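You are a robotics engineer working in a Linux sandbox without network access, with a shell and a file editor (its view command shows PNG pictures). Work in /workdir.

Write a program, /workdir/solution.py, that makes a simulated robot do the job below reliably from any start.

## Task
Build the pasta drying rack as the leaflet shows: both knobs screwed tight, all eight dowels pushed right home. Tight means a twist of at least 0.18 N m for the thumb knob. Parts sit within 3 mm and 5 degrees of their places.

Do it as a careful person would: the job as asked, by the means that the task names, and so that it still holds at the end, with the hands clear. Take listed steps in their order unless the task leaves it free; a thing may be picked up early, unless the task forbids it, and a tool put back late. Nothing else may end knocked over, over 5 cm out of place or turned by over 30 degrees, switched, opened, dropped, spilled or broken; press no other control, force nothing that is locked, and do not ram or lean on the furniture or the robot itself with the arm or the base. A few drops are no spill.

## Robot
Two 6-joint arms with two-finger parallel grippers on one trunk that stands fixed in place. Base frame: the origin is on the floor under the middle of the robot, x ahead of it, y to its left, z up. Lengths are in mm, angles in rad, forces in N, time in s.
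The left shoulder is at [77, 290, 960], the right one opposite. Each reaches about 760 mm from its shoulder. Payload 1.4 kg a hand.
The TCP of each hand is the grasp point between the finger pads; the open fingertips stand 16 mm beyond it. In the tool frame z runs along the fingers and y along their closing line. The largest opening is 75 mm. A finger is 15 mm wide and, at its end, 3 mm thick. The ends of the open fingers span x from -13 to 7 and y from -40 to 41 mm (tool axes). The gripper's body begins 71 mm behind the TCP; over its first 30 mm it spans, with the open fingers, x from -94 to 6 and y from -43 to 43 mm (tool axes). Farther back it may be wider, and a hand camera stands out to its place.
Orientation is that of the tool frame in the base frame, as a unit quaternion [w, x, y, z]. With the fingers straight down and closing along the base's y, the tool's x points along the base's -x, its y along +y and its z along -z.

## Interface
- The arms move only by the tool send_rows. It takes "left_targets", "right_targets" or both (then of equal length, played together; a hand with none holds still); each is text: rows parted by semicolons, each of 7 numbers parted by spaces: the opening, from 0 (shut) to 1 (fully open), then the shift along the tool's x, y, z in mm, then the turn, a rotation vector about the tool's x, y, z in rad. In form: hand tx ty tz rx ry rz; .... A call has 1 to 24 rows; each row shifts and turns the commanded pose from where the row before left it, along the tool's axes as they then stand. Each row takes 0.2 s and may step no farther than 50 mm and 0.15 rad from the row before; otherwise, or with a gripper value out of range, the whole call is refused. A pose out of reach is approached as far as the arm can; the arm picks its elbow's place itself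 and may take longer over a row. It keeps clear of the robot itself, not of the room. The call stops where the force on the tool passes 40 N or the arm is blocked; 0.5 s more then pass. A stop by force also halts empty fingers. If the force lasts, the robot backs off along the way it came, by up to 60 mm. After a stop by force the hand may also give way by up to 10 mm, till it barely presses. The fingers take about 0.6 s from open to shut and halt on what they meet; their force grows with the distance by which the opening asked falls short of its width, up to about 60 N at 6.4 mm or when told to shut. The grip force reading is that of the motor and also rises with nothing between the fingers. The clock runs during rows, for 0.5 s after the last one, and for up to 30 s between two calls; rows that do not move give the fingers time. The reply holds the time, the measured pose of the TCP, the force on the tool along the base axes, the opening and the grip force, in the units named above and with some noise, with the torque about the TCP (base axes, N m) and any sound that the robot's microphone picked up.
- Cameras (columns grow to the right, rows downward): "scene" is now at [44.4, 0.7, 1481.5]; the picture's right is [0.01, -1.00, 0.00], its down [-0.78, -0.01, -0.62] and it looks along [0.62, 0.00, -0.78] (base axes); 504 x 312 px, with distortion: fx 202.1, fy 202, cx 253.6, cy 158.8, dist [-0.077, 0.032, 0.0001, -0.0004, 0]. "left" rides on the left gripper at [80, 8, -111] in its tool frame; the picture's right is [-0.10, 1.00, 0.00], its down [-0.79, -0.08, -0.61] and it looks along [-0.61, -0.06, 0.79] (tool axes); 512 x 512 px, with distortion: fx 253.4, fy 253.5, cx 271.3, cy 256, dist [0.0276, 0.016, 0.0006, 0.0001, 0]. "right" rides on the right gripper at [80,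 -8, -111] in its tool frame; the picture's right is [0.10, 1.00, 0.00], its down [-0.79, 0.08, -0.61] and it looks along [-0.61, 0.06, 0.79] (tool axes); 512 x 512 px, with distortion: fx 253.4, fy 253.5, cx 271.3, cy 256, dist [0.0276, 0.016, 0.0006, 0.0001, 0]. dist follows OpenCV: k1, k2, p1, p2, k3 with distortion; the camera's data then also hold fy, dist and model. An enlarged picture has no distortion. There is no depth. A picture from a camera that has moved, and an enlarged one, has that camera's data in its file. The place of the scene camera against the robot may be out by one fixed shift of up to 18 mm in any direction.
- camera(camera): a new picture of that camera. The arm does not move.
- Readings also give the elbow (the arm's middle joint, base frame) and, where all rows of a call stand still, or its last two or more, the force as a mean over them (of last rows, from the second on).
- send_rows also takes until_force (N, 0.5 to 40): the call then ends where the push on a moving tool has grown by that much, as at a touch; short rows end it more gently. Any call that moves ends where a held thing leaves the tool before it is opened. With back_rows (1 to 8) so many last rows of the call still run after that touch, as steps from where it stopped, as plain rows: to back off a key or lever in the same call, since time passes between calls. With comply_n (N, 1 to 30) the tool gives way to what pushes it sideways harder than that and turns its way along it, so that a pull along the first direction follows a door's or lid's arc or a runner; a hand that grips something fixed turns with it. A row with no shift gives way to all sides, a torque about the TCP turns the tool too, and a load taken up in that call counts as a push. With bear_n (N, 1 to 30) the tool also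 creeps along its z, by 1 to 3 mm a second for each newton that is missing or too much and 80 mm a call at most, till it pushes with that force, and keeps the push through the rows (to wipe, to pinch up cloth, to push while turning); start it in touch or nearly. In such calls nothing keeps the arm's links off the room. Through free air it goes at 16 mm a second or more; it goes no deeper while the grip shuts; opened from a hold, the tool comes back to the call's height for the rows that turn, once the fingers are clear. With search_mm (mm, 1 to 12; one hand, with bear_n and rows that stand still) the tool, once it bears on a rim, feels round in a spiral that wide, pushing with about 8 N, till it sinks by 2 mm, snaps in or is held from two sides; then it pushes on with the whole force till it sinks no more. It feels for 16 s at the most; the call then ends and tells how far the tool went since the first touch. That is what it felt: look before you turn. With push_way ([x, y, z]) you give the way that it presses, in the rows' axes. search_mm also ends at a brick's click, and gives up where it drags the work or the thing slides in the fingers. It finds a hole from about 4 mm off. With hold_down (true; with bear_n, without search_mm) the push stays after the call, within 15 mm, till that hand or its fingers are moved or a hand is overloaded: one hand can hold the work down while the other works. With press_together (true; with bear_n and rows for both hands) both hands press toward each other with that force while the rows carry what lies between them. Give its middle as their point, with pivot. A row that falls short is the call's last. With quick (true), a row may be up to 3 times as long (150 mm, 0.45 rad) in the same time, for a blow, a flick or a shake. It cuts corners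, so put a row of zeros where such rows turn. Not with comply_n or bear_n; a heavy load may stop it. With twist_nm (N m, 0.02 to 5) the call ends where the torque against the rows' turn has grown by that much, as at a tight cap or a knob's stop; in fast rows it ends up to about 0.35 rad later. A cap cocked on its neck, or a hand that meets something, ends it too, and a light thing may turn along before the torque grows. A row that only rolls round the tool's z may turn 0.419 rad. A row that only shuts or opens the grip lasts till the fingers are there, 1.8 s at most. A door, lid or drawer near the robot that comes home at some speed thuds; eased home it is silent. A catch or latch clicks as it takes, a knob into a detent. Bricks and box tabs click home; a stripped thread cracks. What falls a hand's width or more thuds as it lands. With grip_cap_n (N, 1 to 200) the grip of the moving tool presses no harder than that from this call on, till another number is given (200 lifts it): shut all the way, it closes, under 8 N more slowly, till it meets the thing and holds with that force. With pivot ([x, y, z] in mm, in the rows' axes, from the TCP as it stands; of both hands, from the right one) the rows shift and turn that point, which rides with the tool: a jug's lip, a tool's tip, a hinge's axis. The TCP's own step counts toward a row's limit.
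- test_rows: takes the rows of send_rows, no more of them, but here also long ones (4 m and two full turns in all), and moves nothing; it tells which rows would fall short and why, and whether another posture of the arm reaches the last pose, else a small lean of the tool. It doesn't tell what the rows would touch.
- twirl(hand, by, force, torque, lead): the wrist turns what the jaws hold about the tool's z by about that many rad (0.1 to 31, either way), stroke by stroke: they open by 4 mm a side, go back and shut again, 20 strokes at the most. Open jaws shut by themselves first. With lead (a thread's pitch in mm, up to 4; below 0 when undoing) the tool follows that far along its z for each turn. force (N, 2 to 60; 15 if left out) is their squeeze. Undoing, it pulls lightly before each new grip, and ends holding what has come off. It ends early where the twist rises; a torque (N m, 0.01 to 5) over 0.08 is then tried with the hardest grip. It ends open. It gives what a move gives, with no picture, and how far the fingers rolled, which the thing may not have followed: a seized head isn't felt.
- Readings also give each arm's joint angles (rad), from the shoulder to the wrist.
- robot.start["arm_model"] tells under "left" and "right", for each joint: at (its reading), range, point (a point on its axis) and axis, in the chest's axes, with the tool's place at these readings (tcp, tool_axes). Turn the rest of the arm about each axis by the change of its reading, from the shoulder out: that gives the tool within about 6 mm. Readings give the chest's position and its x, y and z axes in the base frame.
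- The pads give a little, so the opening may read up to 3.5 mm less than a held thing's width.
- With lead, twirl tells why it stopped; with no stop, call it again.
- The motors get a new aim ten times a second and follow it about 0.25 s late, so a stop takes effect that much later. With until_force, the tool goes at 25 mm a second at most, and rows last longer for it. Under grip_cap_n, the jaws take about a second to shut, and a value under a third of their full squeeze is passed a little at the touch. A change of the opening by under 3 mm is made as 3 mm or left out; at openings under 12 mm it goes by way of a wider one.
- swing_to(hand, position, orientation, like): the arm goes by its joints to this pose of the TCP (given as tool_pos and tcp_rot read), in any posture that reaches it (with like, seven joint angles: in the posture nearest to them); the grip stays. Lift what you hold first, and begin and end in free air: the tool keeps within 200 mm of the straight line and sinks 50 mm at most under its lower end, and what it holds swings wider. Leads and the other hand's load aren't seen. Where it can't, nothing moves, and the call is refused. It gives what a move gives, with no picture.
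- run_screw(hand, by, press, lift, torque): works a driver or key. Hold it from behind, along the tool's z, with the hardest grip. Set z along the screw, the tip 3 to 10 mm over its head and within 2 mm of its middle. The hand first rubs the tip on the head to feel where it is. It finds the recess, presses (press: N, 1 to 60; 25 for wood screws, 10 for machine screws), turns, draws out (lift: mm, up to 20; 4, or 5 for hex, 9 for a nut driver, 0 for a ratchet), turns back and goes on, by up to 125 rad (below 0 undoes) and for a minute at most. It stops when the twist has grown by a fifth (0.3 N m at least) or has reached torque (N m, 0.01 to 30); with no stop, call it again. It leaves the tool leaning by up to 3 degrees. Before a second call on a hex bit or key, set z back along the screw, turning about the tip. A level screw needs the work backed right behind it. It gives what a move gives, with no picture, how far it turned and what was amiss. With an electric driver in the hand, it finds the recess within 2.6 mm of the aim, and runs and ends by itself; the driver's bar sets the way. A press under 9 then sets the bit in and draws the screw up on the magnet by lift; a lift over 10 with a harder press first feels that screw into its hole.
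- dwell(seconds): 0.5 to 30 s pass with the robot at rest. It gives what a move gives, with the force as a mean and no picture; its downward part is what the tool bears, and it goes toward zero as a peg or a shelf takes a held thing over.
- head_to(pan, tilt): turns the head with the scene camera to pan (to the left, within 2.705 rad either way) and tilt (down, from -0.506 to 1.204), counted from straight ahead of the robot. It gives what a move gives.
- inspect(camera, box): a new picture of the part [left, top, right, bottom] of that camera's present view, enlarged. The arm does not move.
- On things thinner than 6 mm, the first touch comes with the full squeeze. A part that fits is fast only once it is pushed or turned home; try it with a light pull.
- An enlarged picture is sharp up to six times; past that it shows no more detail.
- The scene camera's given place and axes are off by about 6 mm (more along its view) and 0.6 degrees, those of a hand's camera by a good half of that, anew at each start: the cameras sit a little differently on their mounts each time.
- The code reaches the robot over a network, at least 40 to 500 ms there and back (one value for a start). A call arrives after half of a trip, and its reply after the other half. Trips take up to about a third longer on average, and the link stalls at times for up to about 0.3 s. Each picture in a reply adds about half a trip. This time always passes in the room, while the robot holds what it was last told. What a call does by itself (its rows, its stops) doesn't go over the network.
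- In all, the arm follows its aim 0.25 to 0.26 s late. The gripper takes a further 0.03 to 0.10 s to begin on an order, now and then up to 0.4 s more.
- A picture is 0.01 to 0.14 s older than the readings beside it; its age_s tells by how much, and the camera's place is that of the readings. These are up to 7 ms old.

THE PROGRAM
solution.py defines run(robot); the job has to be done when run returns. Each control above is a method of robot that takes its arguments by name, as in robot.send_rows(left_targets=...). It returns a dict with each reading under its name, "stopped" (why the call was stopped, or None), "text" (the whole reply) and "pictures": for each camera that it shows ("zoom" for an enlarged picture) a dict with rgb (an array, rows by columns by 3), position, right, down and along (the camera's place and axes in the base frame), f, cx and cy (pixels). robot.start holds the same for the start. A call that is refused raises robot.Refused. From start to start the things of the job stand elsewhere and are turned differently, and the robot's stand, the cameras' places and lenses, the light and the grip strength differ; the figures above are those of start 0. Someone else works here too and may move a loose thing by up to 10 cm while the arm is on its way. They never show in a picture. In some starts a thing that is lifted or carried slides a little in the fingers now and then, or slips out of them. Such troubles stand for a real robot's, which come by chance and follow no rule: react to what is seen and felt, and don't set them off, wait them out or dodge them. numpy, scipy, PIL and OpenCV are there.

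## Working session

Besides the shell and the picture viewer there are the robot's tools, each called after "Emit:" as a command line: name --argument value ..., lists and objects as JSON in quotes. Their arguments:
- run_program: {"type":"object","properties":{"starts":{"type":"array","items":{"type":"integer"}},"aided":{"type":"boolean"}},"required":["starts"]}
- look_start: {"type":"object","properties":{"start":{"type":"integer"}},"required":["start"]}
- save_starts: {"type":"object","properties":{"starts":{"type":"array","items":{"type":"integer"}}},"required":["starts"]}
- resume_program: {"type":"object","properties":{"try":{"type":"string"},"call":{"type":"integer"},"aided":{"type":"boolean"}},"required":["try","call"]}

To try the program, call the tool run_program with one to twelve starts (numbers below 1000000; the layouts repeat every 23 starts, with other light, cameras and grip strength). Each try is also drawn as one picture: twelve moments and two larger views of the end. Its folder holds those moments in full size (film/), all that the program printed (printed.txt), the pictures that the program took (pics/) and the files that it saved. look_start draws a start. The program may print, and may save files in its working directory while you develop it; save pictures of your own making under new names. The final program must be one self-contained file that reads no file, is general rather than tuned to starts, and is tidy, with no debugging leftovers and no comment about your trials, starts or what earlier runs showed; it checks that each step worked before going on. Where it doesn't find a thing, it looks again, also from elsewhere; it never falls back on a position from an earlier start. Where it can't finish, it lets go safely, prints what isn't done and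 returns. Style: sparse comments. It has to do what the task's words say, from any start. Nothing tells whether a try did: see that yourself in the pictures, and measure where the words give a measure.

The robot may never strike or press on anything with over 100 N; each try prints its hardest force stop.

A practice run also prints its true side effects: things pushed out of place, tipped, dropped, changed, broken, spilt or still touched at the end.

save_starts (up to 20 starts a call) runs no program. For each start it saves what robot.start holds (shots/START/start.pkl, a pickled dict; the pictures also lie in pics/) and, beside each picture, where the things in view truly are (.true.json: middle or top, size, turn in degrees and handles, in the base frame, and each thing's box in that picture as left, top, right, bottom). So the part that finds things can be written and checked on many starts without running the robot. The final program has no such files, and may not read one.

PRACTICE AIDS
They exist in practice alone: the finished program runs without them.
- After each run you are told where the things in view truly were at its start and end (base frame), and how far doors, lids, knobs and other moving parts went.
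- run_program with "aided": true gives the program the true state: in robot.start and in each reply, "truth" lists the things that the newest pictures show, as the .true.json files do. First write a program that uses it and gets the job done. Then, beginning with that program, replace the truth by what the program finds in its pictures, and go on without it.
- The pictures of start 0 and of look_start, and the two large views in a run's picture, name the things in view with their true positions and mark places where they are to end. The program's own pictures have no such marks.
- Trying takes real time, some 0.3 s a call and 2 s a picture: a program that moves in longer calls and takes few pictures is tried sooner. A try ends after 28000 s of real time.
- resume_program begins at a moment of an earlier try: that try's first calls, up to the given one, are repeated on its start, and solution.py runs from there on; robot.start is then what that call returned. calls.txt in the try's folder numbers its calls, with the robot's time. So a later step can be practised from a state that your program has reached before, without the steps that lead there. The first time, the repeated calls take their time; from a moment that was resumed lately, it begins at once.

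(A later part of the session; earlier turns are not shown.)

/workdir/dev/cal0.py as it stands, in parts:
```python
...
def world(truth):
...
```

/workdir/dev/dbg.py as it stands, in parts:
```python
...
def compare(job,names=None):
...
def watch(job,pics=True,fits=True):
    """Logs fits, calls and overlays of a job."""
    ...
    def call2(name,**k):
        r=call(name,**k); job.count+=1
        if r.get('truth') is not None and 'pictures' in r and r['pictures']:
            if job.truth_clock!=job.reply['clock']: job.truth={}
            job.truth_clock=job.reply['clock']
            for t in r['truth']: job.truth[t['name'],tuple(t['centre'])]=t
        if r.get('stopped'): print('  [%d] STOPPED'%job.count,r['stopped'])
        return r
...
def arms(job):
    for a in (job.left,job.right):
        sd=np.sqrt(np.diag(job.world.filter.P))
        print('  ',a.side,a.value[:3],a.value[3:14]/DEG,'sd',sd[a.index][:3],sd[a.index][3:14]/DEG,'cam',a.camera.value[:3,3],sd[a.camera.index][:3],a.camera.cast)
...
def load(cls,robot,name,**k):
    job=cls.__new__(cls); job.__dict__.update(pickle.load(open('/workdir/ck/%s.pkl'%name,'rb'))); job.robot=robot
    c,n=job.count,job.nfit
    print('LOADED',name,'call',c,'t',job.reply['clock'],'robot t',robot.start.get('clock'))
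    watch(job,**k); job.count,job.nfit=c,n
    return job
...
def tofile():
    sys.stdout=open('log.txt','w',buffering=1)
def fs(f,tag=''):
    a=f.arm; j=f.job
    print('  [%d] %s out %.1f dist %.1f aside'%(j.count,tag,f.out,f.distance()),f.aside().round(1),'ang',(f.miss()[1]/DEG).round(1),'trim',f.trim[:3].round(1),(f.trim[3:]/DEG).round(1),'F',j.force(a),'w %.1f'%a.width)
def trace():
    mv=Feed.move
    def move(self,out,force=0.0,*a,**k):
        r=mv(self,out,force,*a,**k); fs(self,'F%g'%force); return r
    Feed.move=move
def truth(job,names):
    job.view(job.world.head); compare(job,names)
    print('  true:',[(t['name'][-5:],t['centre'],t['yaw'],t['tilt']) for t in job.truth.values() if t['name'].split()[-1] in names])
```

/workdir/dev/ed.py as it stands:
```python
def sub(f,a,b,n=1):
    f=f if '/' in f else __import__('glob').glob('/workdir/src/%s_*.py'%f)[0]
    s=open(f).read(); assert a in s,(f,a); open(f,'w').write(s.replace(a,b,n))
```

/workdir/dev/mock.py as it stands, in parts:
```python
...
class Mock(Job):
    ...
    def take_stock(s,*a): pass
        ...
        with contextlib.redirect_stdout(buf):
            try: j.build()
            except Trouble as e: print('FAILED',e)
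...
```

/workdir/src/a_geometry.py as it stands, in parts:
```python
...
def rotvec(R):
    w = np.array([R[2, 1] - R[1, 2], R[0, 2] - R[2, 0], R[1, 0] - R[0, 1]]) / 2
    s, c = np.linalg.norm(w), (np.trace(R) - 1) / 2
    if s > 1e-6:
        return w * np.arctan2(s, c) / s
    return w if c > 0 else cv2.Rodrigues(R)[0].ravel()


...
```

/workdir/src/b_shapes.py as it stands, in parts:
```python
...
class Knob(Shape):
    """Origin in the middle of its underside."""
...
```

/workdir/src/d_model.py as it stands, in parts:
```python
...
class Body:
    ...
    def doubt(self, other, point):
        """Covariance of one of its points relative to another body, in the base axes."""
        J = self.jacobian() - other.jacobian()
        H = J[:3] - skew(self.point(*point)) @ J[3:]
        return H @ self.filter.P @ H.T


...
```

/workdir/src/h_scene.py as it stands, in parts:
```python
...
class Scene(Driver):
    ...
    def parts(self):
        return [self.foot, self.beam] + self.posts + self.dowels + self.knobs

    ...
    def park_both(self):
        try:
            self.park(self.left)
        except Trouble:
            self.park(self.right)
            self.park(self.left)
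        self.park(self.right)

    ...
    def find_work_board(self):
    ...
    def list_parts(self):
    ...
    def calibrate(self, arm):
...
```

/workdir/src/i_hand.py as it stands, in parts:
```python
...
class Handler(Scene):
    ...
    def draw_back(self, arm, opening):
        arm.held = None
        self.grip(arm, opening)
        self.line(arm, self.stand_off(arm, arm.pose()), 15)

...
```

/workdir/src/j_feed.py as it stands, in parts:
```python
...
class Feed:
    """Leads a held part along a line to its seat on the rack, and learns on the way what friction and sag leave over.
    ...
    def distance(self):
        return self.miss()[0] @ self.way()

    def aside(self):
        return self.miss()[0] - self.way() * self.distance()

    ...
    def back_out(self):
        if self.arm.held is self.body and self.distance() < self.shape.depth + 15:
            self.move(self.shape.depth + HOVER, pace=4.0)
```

```bash
cd /workdir; cat > src/l_run.py <<'E'
from k_build import *


class Job(Builder):
    def prepare(self):
        self.park_both()
        self.find_work_board()
        self.list_parts()
        self.take_stock(lambda: True)
        for arm in (self.left, self.right):
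            self.calibrate(arm)
        self.take_stock(lambda: all(body.known for body in self.parts()))

    def to_do(self):
        """The steps that are left, in the leaflet's order, as (words, method, arguments)."""
        steps = [("a post", self.set_post, ()) for post in self.posts if not post.fitted]
        steps += [("the beam", self.set_beam, ())] * (not self.beam.fitted)
        steps += [("a knob", self.set_knob, (post,)) for post in sorted(self.posts, key=lambda post: -post.value[0, 3])
                  if not any(knob.parent is post for knob in self.tight)]
        filled = [self.seats[dowel][:2, 3] for dowel in self.dowels if dowel.fitted]
        steps += [(f"a dowel from the {words}", self.set_dowel, (x, side)) for words, side in (("left", 1), ("right", -1))
                  for x in HOLES if not any(at == x and y * side > 0 for at, y in filled)]
        return steps

    def free_hands(self):
        feed, turning, self.feed, self.turning = self.feed, self.turning, None, None
        if feed is not None:
            feed.back_out()
        if turning is not None:
            self.draw_back(turning, Knob.opening)

    def recover(self):
        self.free_hands()
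        self.park_both()
        self.take_stock(lambda: all(body.known for body in self.parts()))

    def build(self):
        in_a_row = in_all = 0
        while self.to_do():
            try:
                if in_a_row:
                    self.recover()
                _, step, arguments = self.to_do()[0]
                step(*arguments)
                in_a_row = 0
            except Trouble as trouble:
                print('TROUBLE', trouble)
                in_a_row, in_all = in_a_row + 1, in_all + 1
                if in_a_row > 5 or in_all > 30:
                    raise
        self.park_both()


def run(robot):
    job = Job(robot)
    try:
        job.prepare()
        job.build()
    except Trouble as trouble:
        print("Not done:", trouble)
E
sed -i 's/try: j.build()/try: j.prepare(); j.build()/' dev/mock.py
cat > /tmp/e.py <<'E'
from ed import sub
f='/workdir/dev/dbg.py'
sub(f,'''def fs(f,tag=''):''','''def steps(job):
    """Logs each step with a checkpoint before it."""
    def wrap_step(name):
        method=getattr(type(job),name)
        def step(*a):
            own={k:job.__dict__.pop(k) for k in STEPS}
            d={k:v for k,v in job.__dict__.items() if k not in ('robot','call','feed','cpu')}
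            fit=job.world.__dict__.pop('fit'); pickle.dump(d,open('ck%d.pkl'%job.count,'wb')); job.world.fit=fit
            job.__dict__.update(own)
            print('STEP',name,[x for x in a if not isinstance(x,Body)],'call',job.count,'t %.0f'%job.reply['clock'],'real %.0f'%(time.time()-T0))
            try: return method(job,*a)
            except Trouble:
                print('   at',' < '.join('%s:%d'%(f.name,f.lineno) for f in traceback.extract_tb(sys.exc_info()[2])[::-1][:5]),'call',job.count); raise
        return step
    T0=time.time()
    for name in STEPS: setattr(job,name,wrap_step(name))
STEPS=('set_post','set_beam','set_knob','set_dowel','recover')
def resume(robot,run,call,**k):
    job=Job.__new__(Job); job.__dict__.update(pickle.load(open(glob.glob('/workdir/runs/%03d_*/ck%d.pkl'%(run,call))[0],'rb'))); job.robot=robot; job.feed=None
    c,n=job.count,job.nfit
    print('LOADED call',c,'t',job.reply['clock'],'robot t',robot.start.get('clock'))
    watch(job,**k); job.count,job.nfit=c,n; steps(job)
    return job
def whole(robot,job=None,**k):
    tofile(); trace()
    try:
        if job is None:
            job=Job(robot); watch(job,**k); steps(job); job.prepare(); compare(job); arms(job)
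        else: job=job()
        job.build(); print('FINISHED call',job.count,'t',job.reply['clock'])
    except Exception: traceback.print_exc(file=sys.stdout)
    sys.stdout.flush(); sys.stdout=sys.__stdout__
    print(''.join(l for l in open('log.txt') if l.startswith(('TROUBLE','FINISHED','Traceback')) or 'STOPPED' in l or 'Error' in l))
def fs(f,tag=''):''')
sub(f,'''def trace():
    mv=Feed.move
''','''def trace():
    lk=Feed.look
    def look(self,*a,**k):
        try: lk(self,*a,**k)
        finally:
            print('   look dist %.1f aside'%self.distance(),self.aside().round(1),'doubt',np.sqrt(np.diag(self.body.doubt(self.base,self.shape.tips[0]))).round(2),'in hand',self.body.value[:3,3].round(1),(rotvec(self.body.value[:3,:3])/DEG).round(1))
    Feed.look=look
    mv=Feed.move
''')
sub(f,'''        if r.get('stopped'):''','''        if any(w in r.get('text','') for w in ('thud','click','crack','sound')): print('  [%d] HEARD'%job.count,[l for l in r['text'].split('\\n') if any(w in l for w in ('thud','click','crack','sound'))])
        if r.get('stopped'):''')
E
cd dev; python3 - < /tmp/e.py; python3 mock.py 7; cat > ../solution.py <<'E'
import sys; sys.path.insert(0,'/workdir/dev')
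from dbg import *
def run(robot):
    whole(robot)
E
```

```text
== 7 foot [420.  28. 762.] 0 calls 581 rows 2469 6s
   turned 48 rose 0.0
   swing left 45.0 18.0 -78.0
   turned 66 rose 0.0
   swing right 40.0 99.0 3.0
```

Emit:
run_program --starts '[7]' --aided true

```text
start 7: the program ran to its end; ended at 1086 s after 745 calls; force stops 0; side effects: none; picture: runs/037_start7/film.png
truly, at the start (base frame, mm): pasta rack foot middle [460.0, 38.0, 762.0], turned -90.0 degrees; pasta rack post middle [541.0, -91.0, 864.0], turned -90.0 degrees; pasta rack post middle [541.0, -171.0, 864.0], turned -90.0 degrees; pasta rack beam middle [459.0, 193.0, 767.0], turned -90.0 degrees; drying dowel middle [323.0, 337.0, 766.0], turned -180.0 degrees; drying dowel middle [363.0, 338.0, 766.0], turned -180.0 degrees; drying dowel middle [403.0, 338.0, 766.0], turned -180.0 degrees; drying dowel middle [443.0, 338.0, 766.0], turned -180.0 degrees; drying dowel middle [327.0, -263.0, 766.0], turned -180.0 degrees; drying dowel middle [367.0, -262.0, 766.0], turned -180.0 degrees; drying dowel middle [407.0, -262.0, 766.0], turned -180.0 degrees; drying dowel middle [447.0, -262.0, 766.0], turned -180.0 degrees; thumb knob middle [445.0, -124.0, 760.0], turned 164.0 degrees; thumb knob middle [303.0, -111.0, 760.0], turned -24.0 degrees; blue work board middle [440.0, 38.0, 754.0], turned -90.0 degrees
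truly, at the end (base frame, mm): pasta rack foot middle [367.0, -65.0, 762.0], turned -2.0 degrees; pasta rack post middle [360.0, -162.0, 867.0], turned 88.0 degrees; pasta rack post middle [259.0, 6.0, 852.0], turned 29.0 degrees; pasta rack beam middle [306.0, -74.0, 950.0], turned 31.0 degrees; drying dowel middle [323.0, 337.0, 766.0], turned -180.0 degrees; drying dowel middle [363.0, 337.0, 766.0], turned -180.0 degrees; drying dowel middle [403.0, 338.0, 766.0], turned -180.0 degrees; drying dowel middle [443.0, 338.0, 766.0], turned -180.0 degrees; drying dowel middle [327.0, -296.0, 765.0], turned -91.0 degrees; drying dowel middle [367.0, -286.0, 766.0], turned 180.0 degrees; drying dowel middle [407.0, -286.0, 766.0], turned 179.0 degrees; drying dowel middle [447.0, -262.0, 766.0], turned -180.0 degrees; thumb knob middle [357.0, -159.0, 986.0], turned -137.0 degrees; thumb knob middle [255.0, 14.0, 966.0], turned -122.0 degrees; yellow t-shirt middle [560.0, -547.0, 772.0], its own corners (two of the hem, then the upper outer ends) [[565.0, -626.0, 741.0], [556.0, -554.0, 741.0], [659.0, -498.0, 741.0], [484.0, -602.0, 741.0]], the middle of its top edge [583.0, -463.0, 745.0], 20% lying open; checked towel middle [575.0, 570.0, 764.0], its own corners [[472.0, 656.0, 745.0], [549.0, 576.0, 741.0], [693.0, 578.0, 741.0], [609.0, 462.0, 742.0]], 16% lying open
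TROUBLE the post would not go in
TROUBLE the post is not where it should be
  [724] STOPPED stopped in row 14 (right hand): the held thing left the tool; the commanded pose is now the measured one
TROUBLE the knob slipped out of the fingers
TROUBLE no knob lies where a hand can bring it to its place
TROUBLE no knob lies where a hand can bring it to its place
TROUBLE no knob lies where a hand can bring it to its place
TROUBLE no knob lies where a hand can bring it to its place
Traceback (most recent call last):
```

```bash
cd /workdir; grep -v "^  \[.*F0 out" runs/037_start7/log.txt | cut -c1-200 | head -150
```

```text
  fit1 [9] s2+s2+s2 t=10 (0.1s) s=1.6 bo:0.92/336
  fit2 [12] s2+s2+s2 t=10 (0.1s) s=0.8 fo:0.99/163
  fit3 [12] s2+s2+s2 t=10 (0.1s) s=1.3 fo:0.99/139
   sighting foot 0.97 2 False 0.99 163 [457.3   22.99 767.36]
  fit4 [12] s2+s2+s2 t=10 (0.1s) s=1.0 be:0.88/229
  fit5 [12] s2+s2+s2 t=10 (0.1s) s=1.9 be:0.51/184
  fit6 [12] s2+s2+s2 t=10 (0.1s) s=0.6 be:0.89/231
  fit7 [12] s2+s2+s2 t=10 (0.1s) s=1.3 be:0.63/243
   sighting beam 0.99 4 False 0.88 229 [456.3  178.28 772.34]
  fit8 [12] s2+s2+s2 t=10 (0.1s) s=1.2 po:0.87/40
   sighting post 1.32 1 True 0.87 40 [ 547.63 -108.67  757.29]
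  fit9 [12] s2+s2+s2 t=10 (0.1s) s=1.1 po:0.86/43
   sighting post 1.32 1 True 0.86 43 [ 547.63 -190.2   757.25]
  fit10 [12] s2+s2+s2 t=10 (0.0s) s=0.7 do:0.90/60
   sighting dowel 0.99 1 True 0.9 60 [320.69 325.   771.25]
  fit11 [12] s2+s2+s2 t=10 (0.1s) s=1.0 do:0.91/64
   sighting dowel 0.98 1 True 0.91 64 [401.09 325.63 771.25]
  fit12 [12] s2+s2+s2 t=10 (0.1s) s=0.8 do:0.90/62
   sighting dowel 0.96 1 True 0.9 62 [441.33 326.08 771.26]
  fit13 [12] s2+s2+s2 t=10 (0.1s) s=1.4 do:0.89/62
   sighting dowel 0.96 1 True 0.89 62 [361.01 325.79 771.24]
  fit14 [12] s2+s2+s2 t=10 (0.1s) s=0.9 do:0.79/62
   sighting dowel 0.94 1 True 0.79 62 [ 444.36 -279.82  771.23]
  fit15 [12] s2+s2+s2 t=10 (0.1s) s=0.9 do:0.86/62
   sighting dowel 0.91 1 True 0.86 62 [ 404.42 -280.04  771.18]
  fit16 [12] s2+s2+s2 t=10 (0.1s) s=0.8 do:0.89/60
   sighting dowel 0.9 1 True 0.89 60 [ 323.96 -280.7   771.14]
  fit17 [12] s2+s2+s2 t=10 (0.1s) s=0.8 do:0.88/61
   sighting dowel 0.85 1 True 0.88 61 [ 364.03 -280.42  771.1 ]
  fit18 [12] s2+s2+s2 t=10 (0.1s) s=0.3 kn:0.87/42
   sighting knob 1.11 1 False 0.87 42 [ 442.82 -139.5   757.1 ]
  fit19 [12] s2+s2+s2 t=10 (0.1s) s=0.6 kn:0.82/44
   sighting knob 1.01 1 False 0.82 44 [ 299.13 -125.75  757.12]
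  fit20 [14] l1 t=20 (0.0s) s=2.2 fi:0.99/40
  fit21 [14] l1 t=20 (0.5s) s=2.3 bo:1.00/88 fo:0.97/93 be:0.97/108 po:0.24/31 po:0.40/12 do:0.75/19 do:0.56/19 do:0.91/11 do:0.84/23 do:0.88/25 do:0.88/27 do:0.89/26 kn:0.96/20 kn:0.91/22
  fit22 [16] l1 t=24 (0.0s) s=0.2 fi:0.98/40
  fit23 [16] l1 t=24 (0.2s) s=1.1 bo:0.96/49 fo:0.93/98 be:0.91/153 po:0.67/39 po:0.67/24 do:0.76/11 do:0.84/10 do:0.77/15 do:0.86/14 do:0.93/14 do:0.84/14 kn:0.78/15 kn:0.77/19
  fit24 [18] l1 t=28 (0.0s) s=0.1 fi:0.96/40
  fit25 [18] l1 t=28 (0.3s) s=2.9 bo:0.98/74 fo:1.00/78 be:0.99/102 po:0.74/29 po:0.29/11 do:0.82/17 do:0.88/25 do:0.84/29 do:0.91/22 do:0.92/14 kn:1.00/17 kn:1.00/17
  fit26 [20] l1 t=33 (0.0s) s=0.1 fi:1.00/40
  fit27 [20] l1 t=33 (0.2s) s=1.6 bo:0.99/47 fo:0.97/111 be:1.00/49 po:0.30/40 do:0.94/14 do:0.76/12 do:0.70/6 do:0.83/10 kn:0.91/18 kn:0.84/17
  fit28 [22] l1 t=39 (0.0s) s=0.1 fi:0.98/40
  fit29 [22] l1 t=39 (0.3s) s=1.4 bo:0.96/51 fo:0.79/107 be:0.92/118 po:0.44/52 po:0.36/30 do:1.00/7 do:1.00/36 do:0.80/14 do:1.00/25 kn:1.00/17
  fit30 [26] r1 t=47 (0.0s) s=0.6 fi:0.67/41
  fit31 [26] r1 t=47 (0.3s) s=1.7 bo:0.99/72 fo:0.99/95 be:0.91/91 po:0.09/15 po:0.85/57 do:0.85/12 do:0.96/26 do:0.83/23 do:0.90/21 do:0.63/27 do:0.80/21 do:0.61/8 kn:0.91/21
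  fit32 [28] r1 t=51 (0.0s) s=0.7 fi:0.59/41
  fit33 [28] r1 t=51 (0.3s) s=2.6 bo:0.89/47 fo:0.99/92 be:0.84/97 po:0.50/41 po:0.40/44 do:0.93/14 do:0.83/11 do:0.92/12 do:0.83/11 do:0.85/11 do:0.67/5 kn:0.84/31
  fit34 [30] r1 t=56 (0.0s) s=2.0 fi:1.00/44
  fit35 [30] r1 t=56 (0.1s) s=3.0 bo:0.97/57 fo:0.99/84 be:0.98/72 po:0.93/61 po:0.88/58 do:0.60/29 do:0.73/21 do:0.56/9 kn:0.84/21
  fit36 [32] r1 t=60 (0.0s) s=0.5 fi:0.98/44
  fit37 [32] r1 t=60 (0.2s) s=0.8 bo:0.97/35 fo:1.00/104 be:0.89/76 po:0.25/46 do:0.62/9 do:0.69/12 do:0.86/7 kn:0.90/21 kn:0.95/21
  fit38 [34] r1 t=65 (0.0s) s=0.4 fi:1.00/44
  fit39 [34] r1 t=65 (0.1s) s=1.2 bo:0.98/42 fo:0.99/98 be:0.99/72 po:0.68/44 po:0.88/29 do:0.85/41 do:0.62/10 do:0.83/29 kn:0.86/19 kn:0.94/23
  fit40 [39] s2+s2+s2 t=70 (0.1s) s=0.3 fo:0.99/163
  fit41 [39] s2+s2+s2 t=70 (0.1s) s=0.5 fo:0.99/139
  fit42 [39] s2+s2+s2 t=70 (0.1s) s=0.2 be:0.88/231
  fit43 [39] s2+s2+s2 t=70 (0.1s) s=0.4 be:0.89/232
  fit44 [39] s2+s2+s2 t=70 (0.1s) s=0.2 po:0.91/30
  fit45 [39] s2+s2+s2 t=70 (0.1s) s=0.3 po:0.91/29
  fit46 [39] s2+s2+s2 t=70 (0.1s) s=0.3 po:0.90/32
  fit47 [39] s2+s2+s2 t=70 (0.1s) s=1.0 po:0.96/35
  fit48 [39] s2+s2+s2 t=70 (0.1s) s=0.2 do:0.88/60
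  fit49 [39] s2+s2+s2 t=70 (0.1s) s=0.1 do:0.90/57
  fit50 [39] s2+s2+s2 t=70 (0.1s) s=0.3 do:0.91/61
  fit51 [39] s2+s2+s2 t=70 (0.1s) s=0.1 do:0.91/61
  fit52 [39] s2+s2+s2 t=70 (0.1s) s=0.2 do:0.87/60
  fit53 [39] s2+s2+s2 t=70 (0.1s) s=0.1 do:0.86/59
  fit54 [39] s2+s2+s2 t=70 (0.1s) s=0.3 do:0.94/59
  fit55 [39] s2+s2+s2 t=70 (0.1s) s=0.1 do:0.94/59
  fit56 [39] s2+s2+s2 t=70 (0.1s) s=0.2 do:0.78/61
  fit57 [39] s2+s2+s2 t=70 (0.1s) s=0.1 do:0.79/61
  fit58 [39] s2+s2+s2 t=70 (0.1s) s=0.1 do:0.89/59
  fit59 [39] s2+s2+s2 t=70 (0.1s) s=0.1 do:0.89/59
  fit60 [39] s2+s2+s2 t=70 (0.1s) s=0.1 do:0.89/60
  fit61 [39] s2+s2+s2 t=70 (0.1s) s=0.1 do:0.89/57
  fit62 [39] s2+s2+s2 t=70 (0.1s) s=0.2 do:0.87/57
  fit63 [39] s2+s2+s2 t=70 (0.1s) s=0.1 do:0.87/57
  fit64 [39] s2+s2+s2 t=70 (0.1s) s=0.1 kn:0.83/42
  fit65 [39] s2+s2+s2 t=70 (0.1s) s=0.0 kn:0.83/42
  fit66 [39] s2+s2+s2 t=70 (0.1s) s=0.2 kn:0.84/44
  fit67 [39] s2+s2+s2 t=70 (0.1s) s=0.1 kn:0.84/44
  est-true: foot [ 2.6 -5.1  1.8] beam [ 3.3 -4.7  2. ] post [12.6 -8.5  1.8] post [ 9.7 -9.   1.9] dowel [ 4.3 -1.5  1.9] dowel [ 4.5 -2.2  1.9] dowel [ 4.7 -2.3  1.8] dowel [ 4.3 -2.5  1.8] dowel [ 
   left [-4.78  0.09  0.33] [-0.06 -0.56  0.69  0.38 -0.28 -1.91  0.63  2.25  0.04  0.39  0.12] sd [3.75 3.36 3.5 ] [0.14 0.19 0.33 0.23 0.29 0.31 0.1  0.23 0.03 0.18 0.04] cam [  84.13    8.54 -109.2
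   right [ 3.46 -3.23  0.21] [-0.09 -0.93 -0.04  0.53  0.03  0.77  1.07  1.01  0.07  0.37  0.13] sd [3.76 3.36 3.51] [0.17 0.2  0.33 0.29 0.36 0.34 0.11 0.25 0.03 0.17 0.04] cam [  76.44   -5.32 -103.
STEP set_post [] call 39 t 70 real 35
   plan right post [ 551.21 -180.57  753.88] 0 0 1 0.13
  fit68 [42] r1+s5 t=78 (0.2s) s=4.2 bo:0.95/79 fo:0.77/21 po:0.56/254 po:0.96/155
  fit69 [42] r1+s5 t=78 (0.2s) s=2.0 bo:0.97/77 fo:0.91/22 po:0.54/254 po:0.92/156
  fit70 [52] l2+r1+s4 t=95 (0.1s) s=1.0 po:0.98/175 fo:1.00/65
  fit71 [52] l2+r1+s4 t=95 (0.1s) s=0.9 po:0.97/175 fo:1.00/65
  fit72 [52] l2+r1+s4 t=95 (0.1s) s=0.6 po:0.97/175 fo:1.00/65
   look dist 49.2 aside [-2.7  4.9 -0. ] doubt [0.43 1.17 0.48] in hand [116.   -0.2  82.5] [  -0.1 -124.7   -0.1]
  fit73 [55] l4+r3+s5 t=95 (0.1s) s=2.2 po:0.99/261 fo:0.91/176
  fit74 [55] l4+r3+s5 t=95 (0.2s) s=2.0 po:0.99/261 fo:0.91/175
   look dist 49.2 aside [-2.7  4.5 -0. ] doubt [0.32 0.92 0.38] in hand [117.1  -0.2  82. ] [  -0.1 -124.6   -0. ]
  fit75 [67] l4+r3+s5 t=109 (0.2s) s=1.4 po:0.99/287 fo:0.87/178
  fit76 [67] l4+r3+s5 t=109 (0.2s) s=0.9 po:0.98/288 fo:0.87/178
   look dist 24.4 aside [-1.  -1.3 -0. ] doubt [0.28 0.82 0.42] in hand [117.5  -0.1  81.8] [   0.  -124.5   -0.1]
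  [76] F2.5 out 13.8 dist 16.7 aside [-3.  -2.7 -0. ] ang [-0.4  0.6 -0.1] trim [ 0.4 -0.2  0. ] [-0.2 -0.1  0.2] F [-1.5 -1.5  1. ] w 23.5
  fit77 [80] l4+r3+s5 t=125 (0.2s) s=0.9 po:0.98/283 fo:0.90/174
  fit78 [80] l4+r3+s5 t=125 (0.2s) s=0.7 po:0.98/283 fo:0.90/174
   look dist 16.9 aside [-2.9 -2.5 -0. ] doubt [0.29 0.83 0.42] in hand [117.6  -0.1  81.8] [   0.1 -124.5   -0.1]
  fit79 [89] l4+r3+s5 t=135 (0.2s) s=1.0 po:0.98/286 fo:0.88/176
  fit80 [89] l4+r3+s5 t=135 (0.2s) s=0.8 po:0.97/287 fo:0.88/176
   look dist 25.3 aside [ 0.9 -1.   0. ] doubt [0.27 0.79 0.4 ] in hand [117.7  -0.1  81.8] [   0.2 -124.5   -0.1]
  [106] F2.5 out 13.6 dist 16.4 aside [-5.3 -3.  -0. ] ang [-0.5  0.9 -0.1] trim [1.6 0.3 0. ] [ 0.1 -0.2 -0.1] F [-5.7 -5.3  0.5] w 23.5
  fit81 [110] l4+r3+s5 t=160 (0.2s) s=1.4 po:0.99/284 fo:0.86/171
  fit82 [110] l4+r3+s5 t=160 (0.2s) s=0.9 po:0.99/288 fo:0.85/171
   look dist 17.3 aside [-4.7 -2.6 -0. ] doubt [0.29 0.8  0.4 ] in hand [117.5  -0.   81.9] [   0.2 -124.5   -0.1]
  fit83 [120] l4+r3+s5 t=170 (0.2s) s=1.0 po:0.99/289 fo:0.89/181
  fit84 [120] l4+r3+s5 t=170 (0.2s) s=0.6 po:0.98/288 fo:0.88/181
   look dist 25.1 aside [-0.4  0.5 -0. ] doubt [0.26 0.78 0.39] in hand [117.8  -0.   81.9] [   0.2 -124.5   -0.1]
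  [135] F2.5 out 14.1 dist 16.5 aside [-3.  -4.5 -0. ] ang [-0.7  0.9 -0.2] trim [0.4 1.  0. ] [ 0.1 -0.2  0.3] F [-2.5 -3.9  0.9] w 23.5
  fit85 [139] l5+r3+s5 t=194 (0.2s) s=1.2 po:0.97/280 fo:0.88/168
  fit86 [139] l5+r3+s5 t=194 (0.2s) s=0.7 po:0.97/283 fo:0.86/170
   look dist 16.9 aside [-3.  -2.8 -0. ] doubt [0.28 0.79 0.4 ] in hand [117.6  -0.   81.7] [   0.3 -124.4   -0.2]
  fit87 [149] l4+r3+s5 t=204 (0.2s) s=1.5 po:0.97/287 fo:0.88/181
  fit88 [149] l4+r3+s5 t=204 (0.2s) s=0.7 po:0.97/287 fo:0.87/181
   look dist 26.3 aside [ 0.1 -0.4  0. ] doubt [0.26 0.77 0.38] in hand [117.9  -0.   81.8] [   0.4 -124.4   -0.2]
  [163] F2.5 out 13.6 dist 17.0 aside [-3.6 -3.5 -0. ] ang [-0.6  0.9 -0.3] trim [1.5 0.5 0. ] [ 0.1 -0.4  0.1] F [6.5 5.1 3.2] w 23.5
  fit89 [167] l5+r3+s5 t=226 (0.2s) s=1.5 po:0.99/280 fo:0.85/169
  fit90 [167] l5+r3+s5 t=226 (0.2s) s=0.7 po:0.98/282 fo:0.85/169
   look dist 17.1 aside [-3.8 -3.4 -0. ] doubt [0.28 0.78 0.39] in hand [117.5   0.   82. ] [   0.4 -124.5   -0.2]
  fit91 [177] l4+r3+s5 t=236 (0.2s) s=0.7 po:0.98/289 fo:0.91/177
  fit92 [177] l4+r3+s5 t=236 (0.2s) s=0.6 po:0.98/288 fo:0.92/177
   look dist 25.1 aside [0.2 0.  0. ] doubt [0.26 0.76 0.38] in hand [117.7  -0.   81.8] [   0.4 -124.4   -0.2]
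  [193] F2.5 out 14.0 dist 16.9 aside [-2.8 -4.4 -0. ] ang [-0.7  0.7 -0.2] trim [0.5 0.9 0. ] [ 0.1 -0.2  0.3] F [5.4 4.5 3.6] w 23.5
  fit93 [197] l4+r3+s5 t=260 (0.2s) s=1.3 po:0.97/280 fo:0.86/175
  fit94 [197] l4+r3+s5 t=260 (0.2s) s=1.0 po:0.97/281 fo:0.86/175
   look dist 17.0 aside [-2.8 -3.  -0. ] doubt [0.28 0.78 0.39] in hand [117.6   0.   81.9] [   0.5 -124.5   -0.3]
  fit95 [208] l4+r3+s5 t=272 (0.2s) s=1.3 po:0.99/288 fo:0.86/181
  fit96 [208] l4+r3+s5 t=272 (0.2s) s=0.9 po:0.98/289 fo:0.86/181
   look dist 26.3 aside [-0.4 -1.3 -0. ] doubt [0.26 0.75 0.37] in hand [117.7  -0.   81.8] [   0.5 -124.4   -0.3]
  [222] F2.5 out 13.9 dist 17.1 aside [-1.5 -3.  -0. ] ang [-0.5  0.4 -0. ] trim [ 0.6 -1.1  0. ] [-0.  -0.  -0.1] F [ 2.5  2.3 -0.1] w 23.5
  fit97 [226] l5+r3+s5 t=294 (0.2s) s=1.1 po:0.99/283 fo:0.85/171
  fit98 [226] l5+r3+s5 t=294 (0.2s) s=1.0 po:0.99/288 fo:0.85/172
   look dist 17.4 aside [-1.9 -2.4 -0. ] doubt [0.26 0.75 0.38] in hand [117.6  -0.   81.8] [   0.5 -124.4   -0.3]
   at enter:117 < set_post:119 < step:82 call 227
TROUBLE the post would not go in
STEP recover [] call 227 t 298 real 165
  fit99 [235] s2+s2+s2 t=311 (0.1s) s=0.4 fo:0.99/164
  fit100 [235] s2+s2+s2 t=311 (0.1s) s=0.5 fo:0.99/139
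  fit101 [235] s2+s2+s2 t=311 (0.1s) s=0.2 be:0.89/231
  fit102 [235] s2+s2+s2 t=311 (0.1s) s=0.3 be:0.90/232
  fit103 [235] s2+s2+s2 t=311 (0.1s) s=0.2 po:0.93/30
  fit104 [235] s2+s2+s2 t=311 (0.1s) s=0.2 po:0.93/30
  fit105 [235] s2+s2+s2 t=311 (0.1s) s=0.1 do:0.88/60
  fit106 [235] s2+s2+s2 t=311 (0.1s) s=0.1 do:0.91/57
  fit107 [235] s2+s2+s2 t=311 (0.1s) s=0.1 do:0.92/61
  fit108 [235] s2+s2+s2 t=311 (0.1s) s=0.1 do:0.92/61
```

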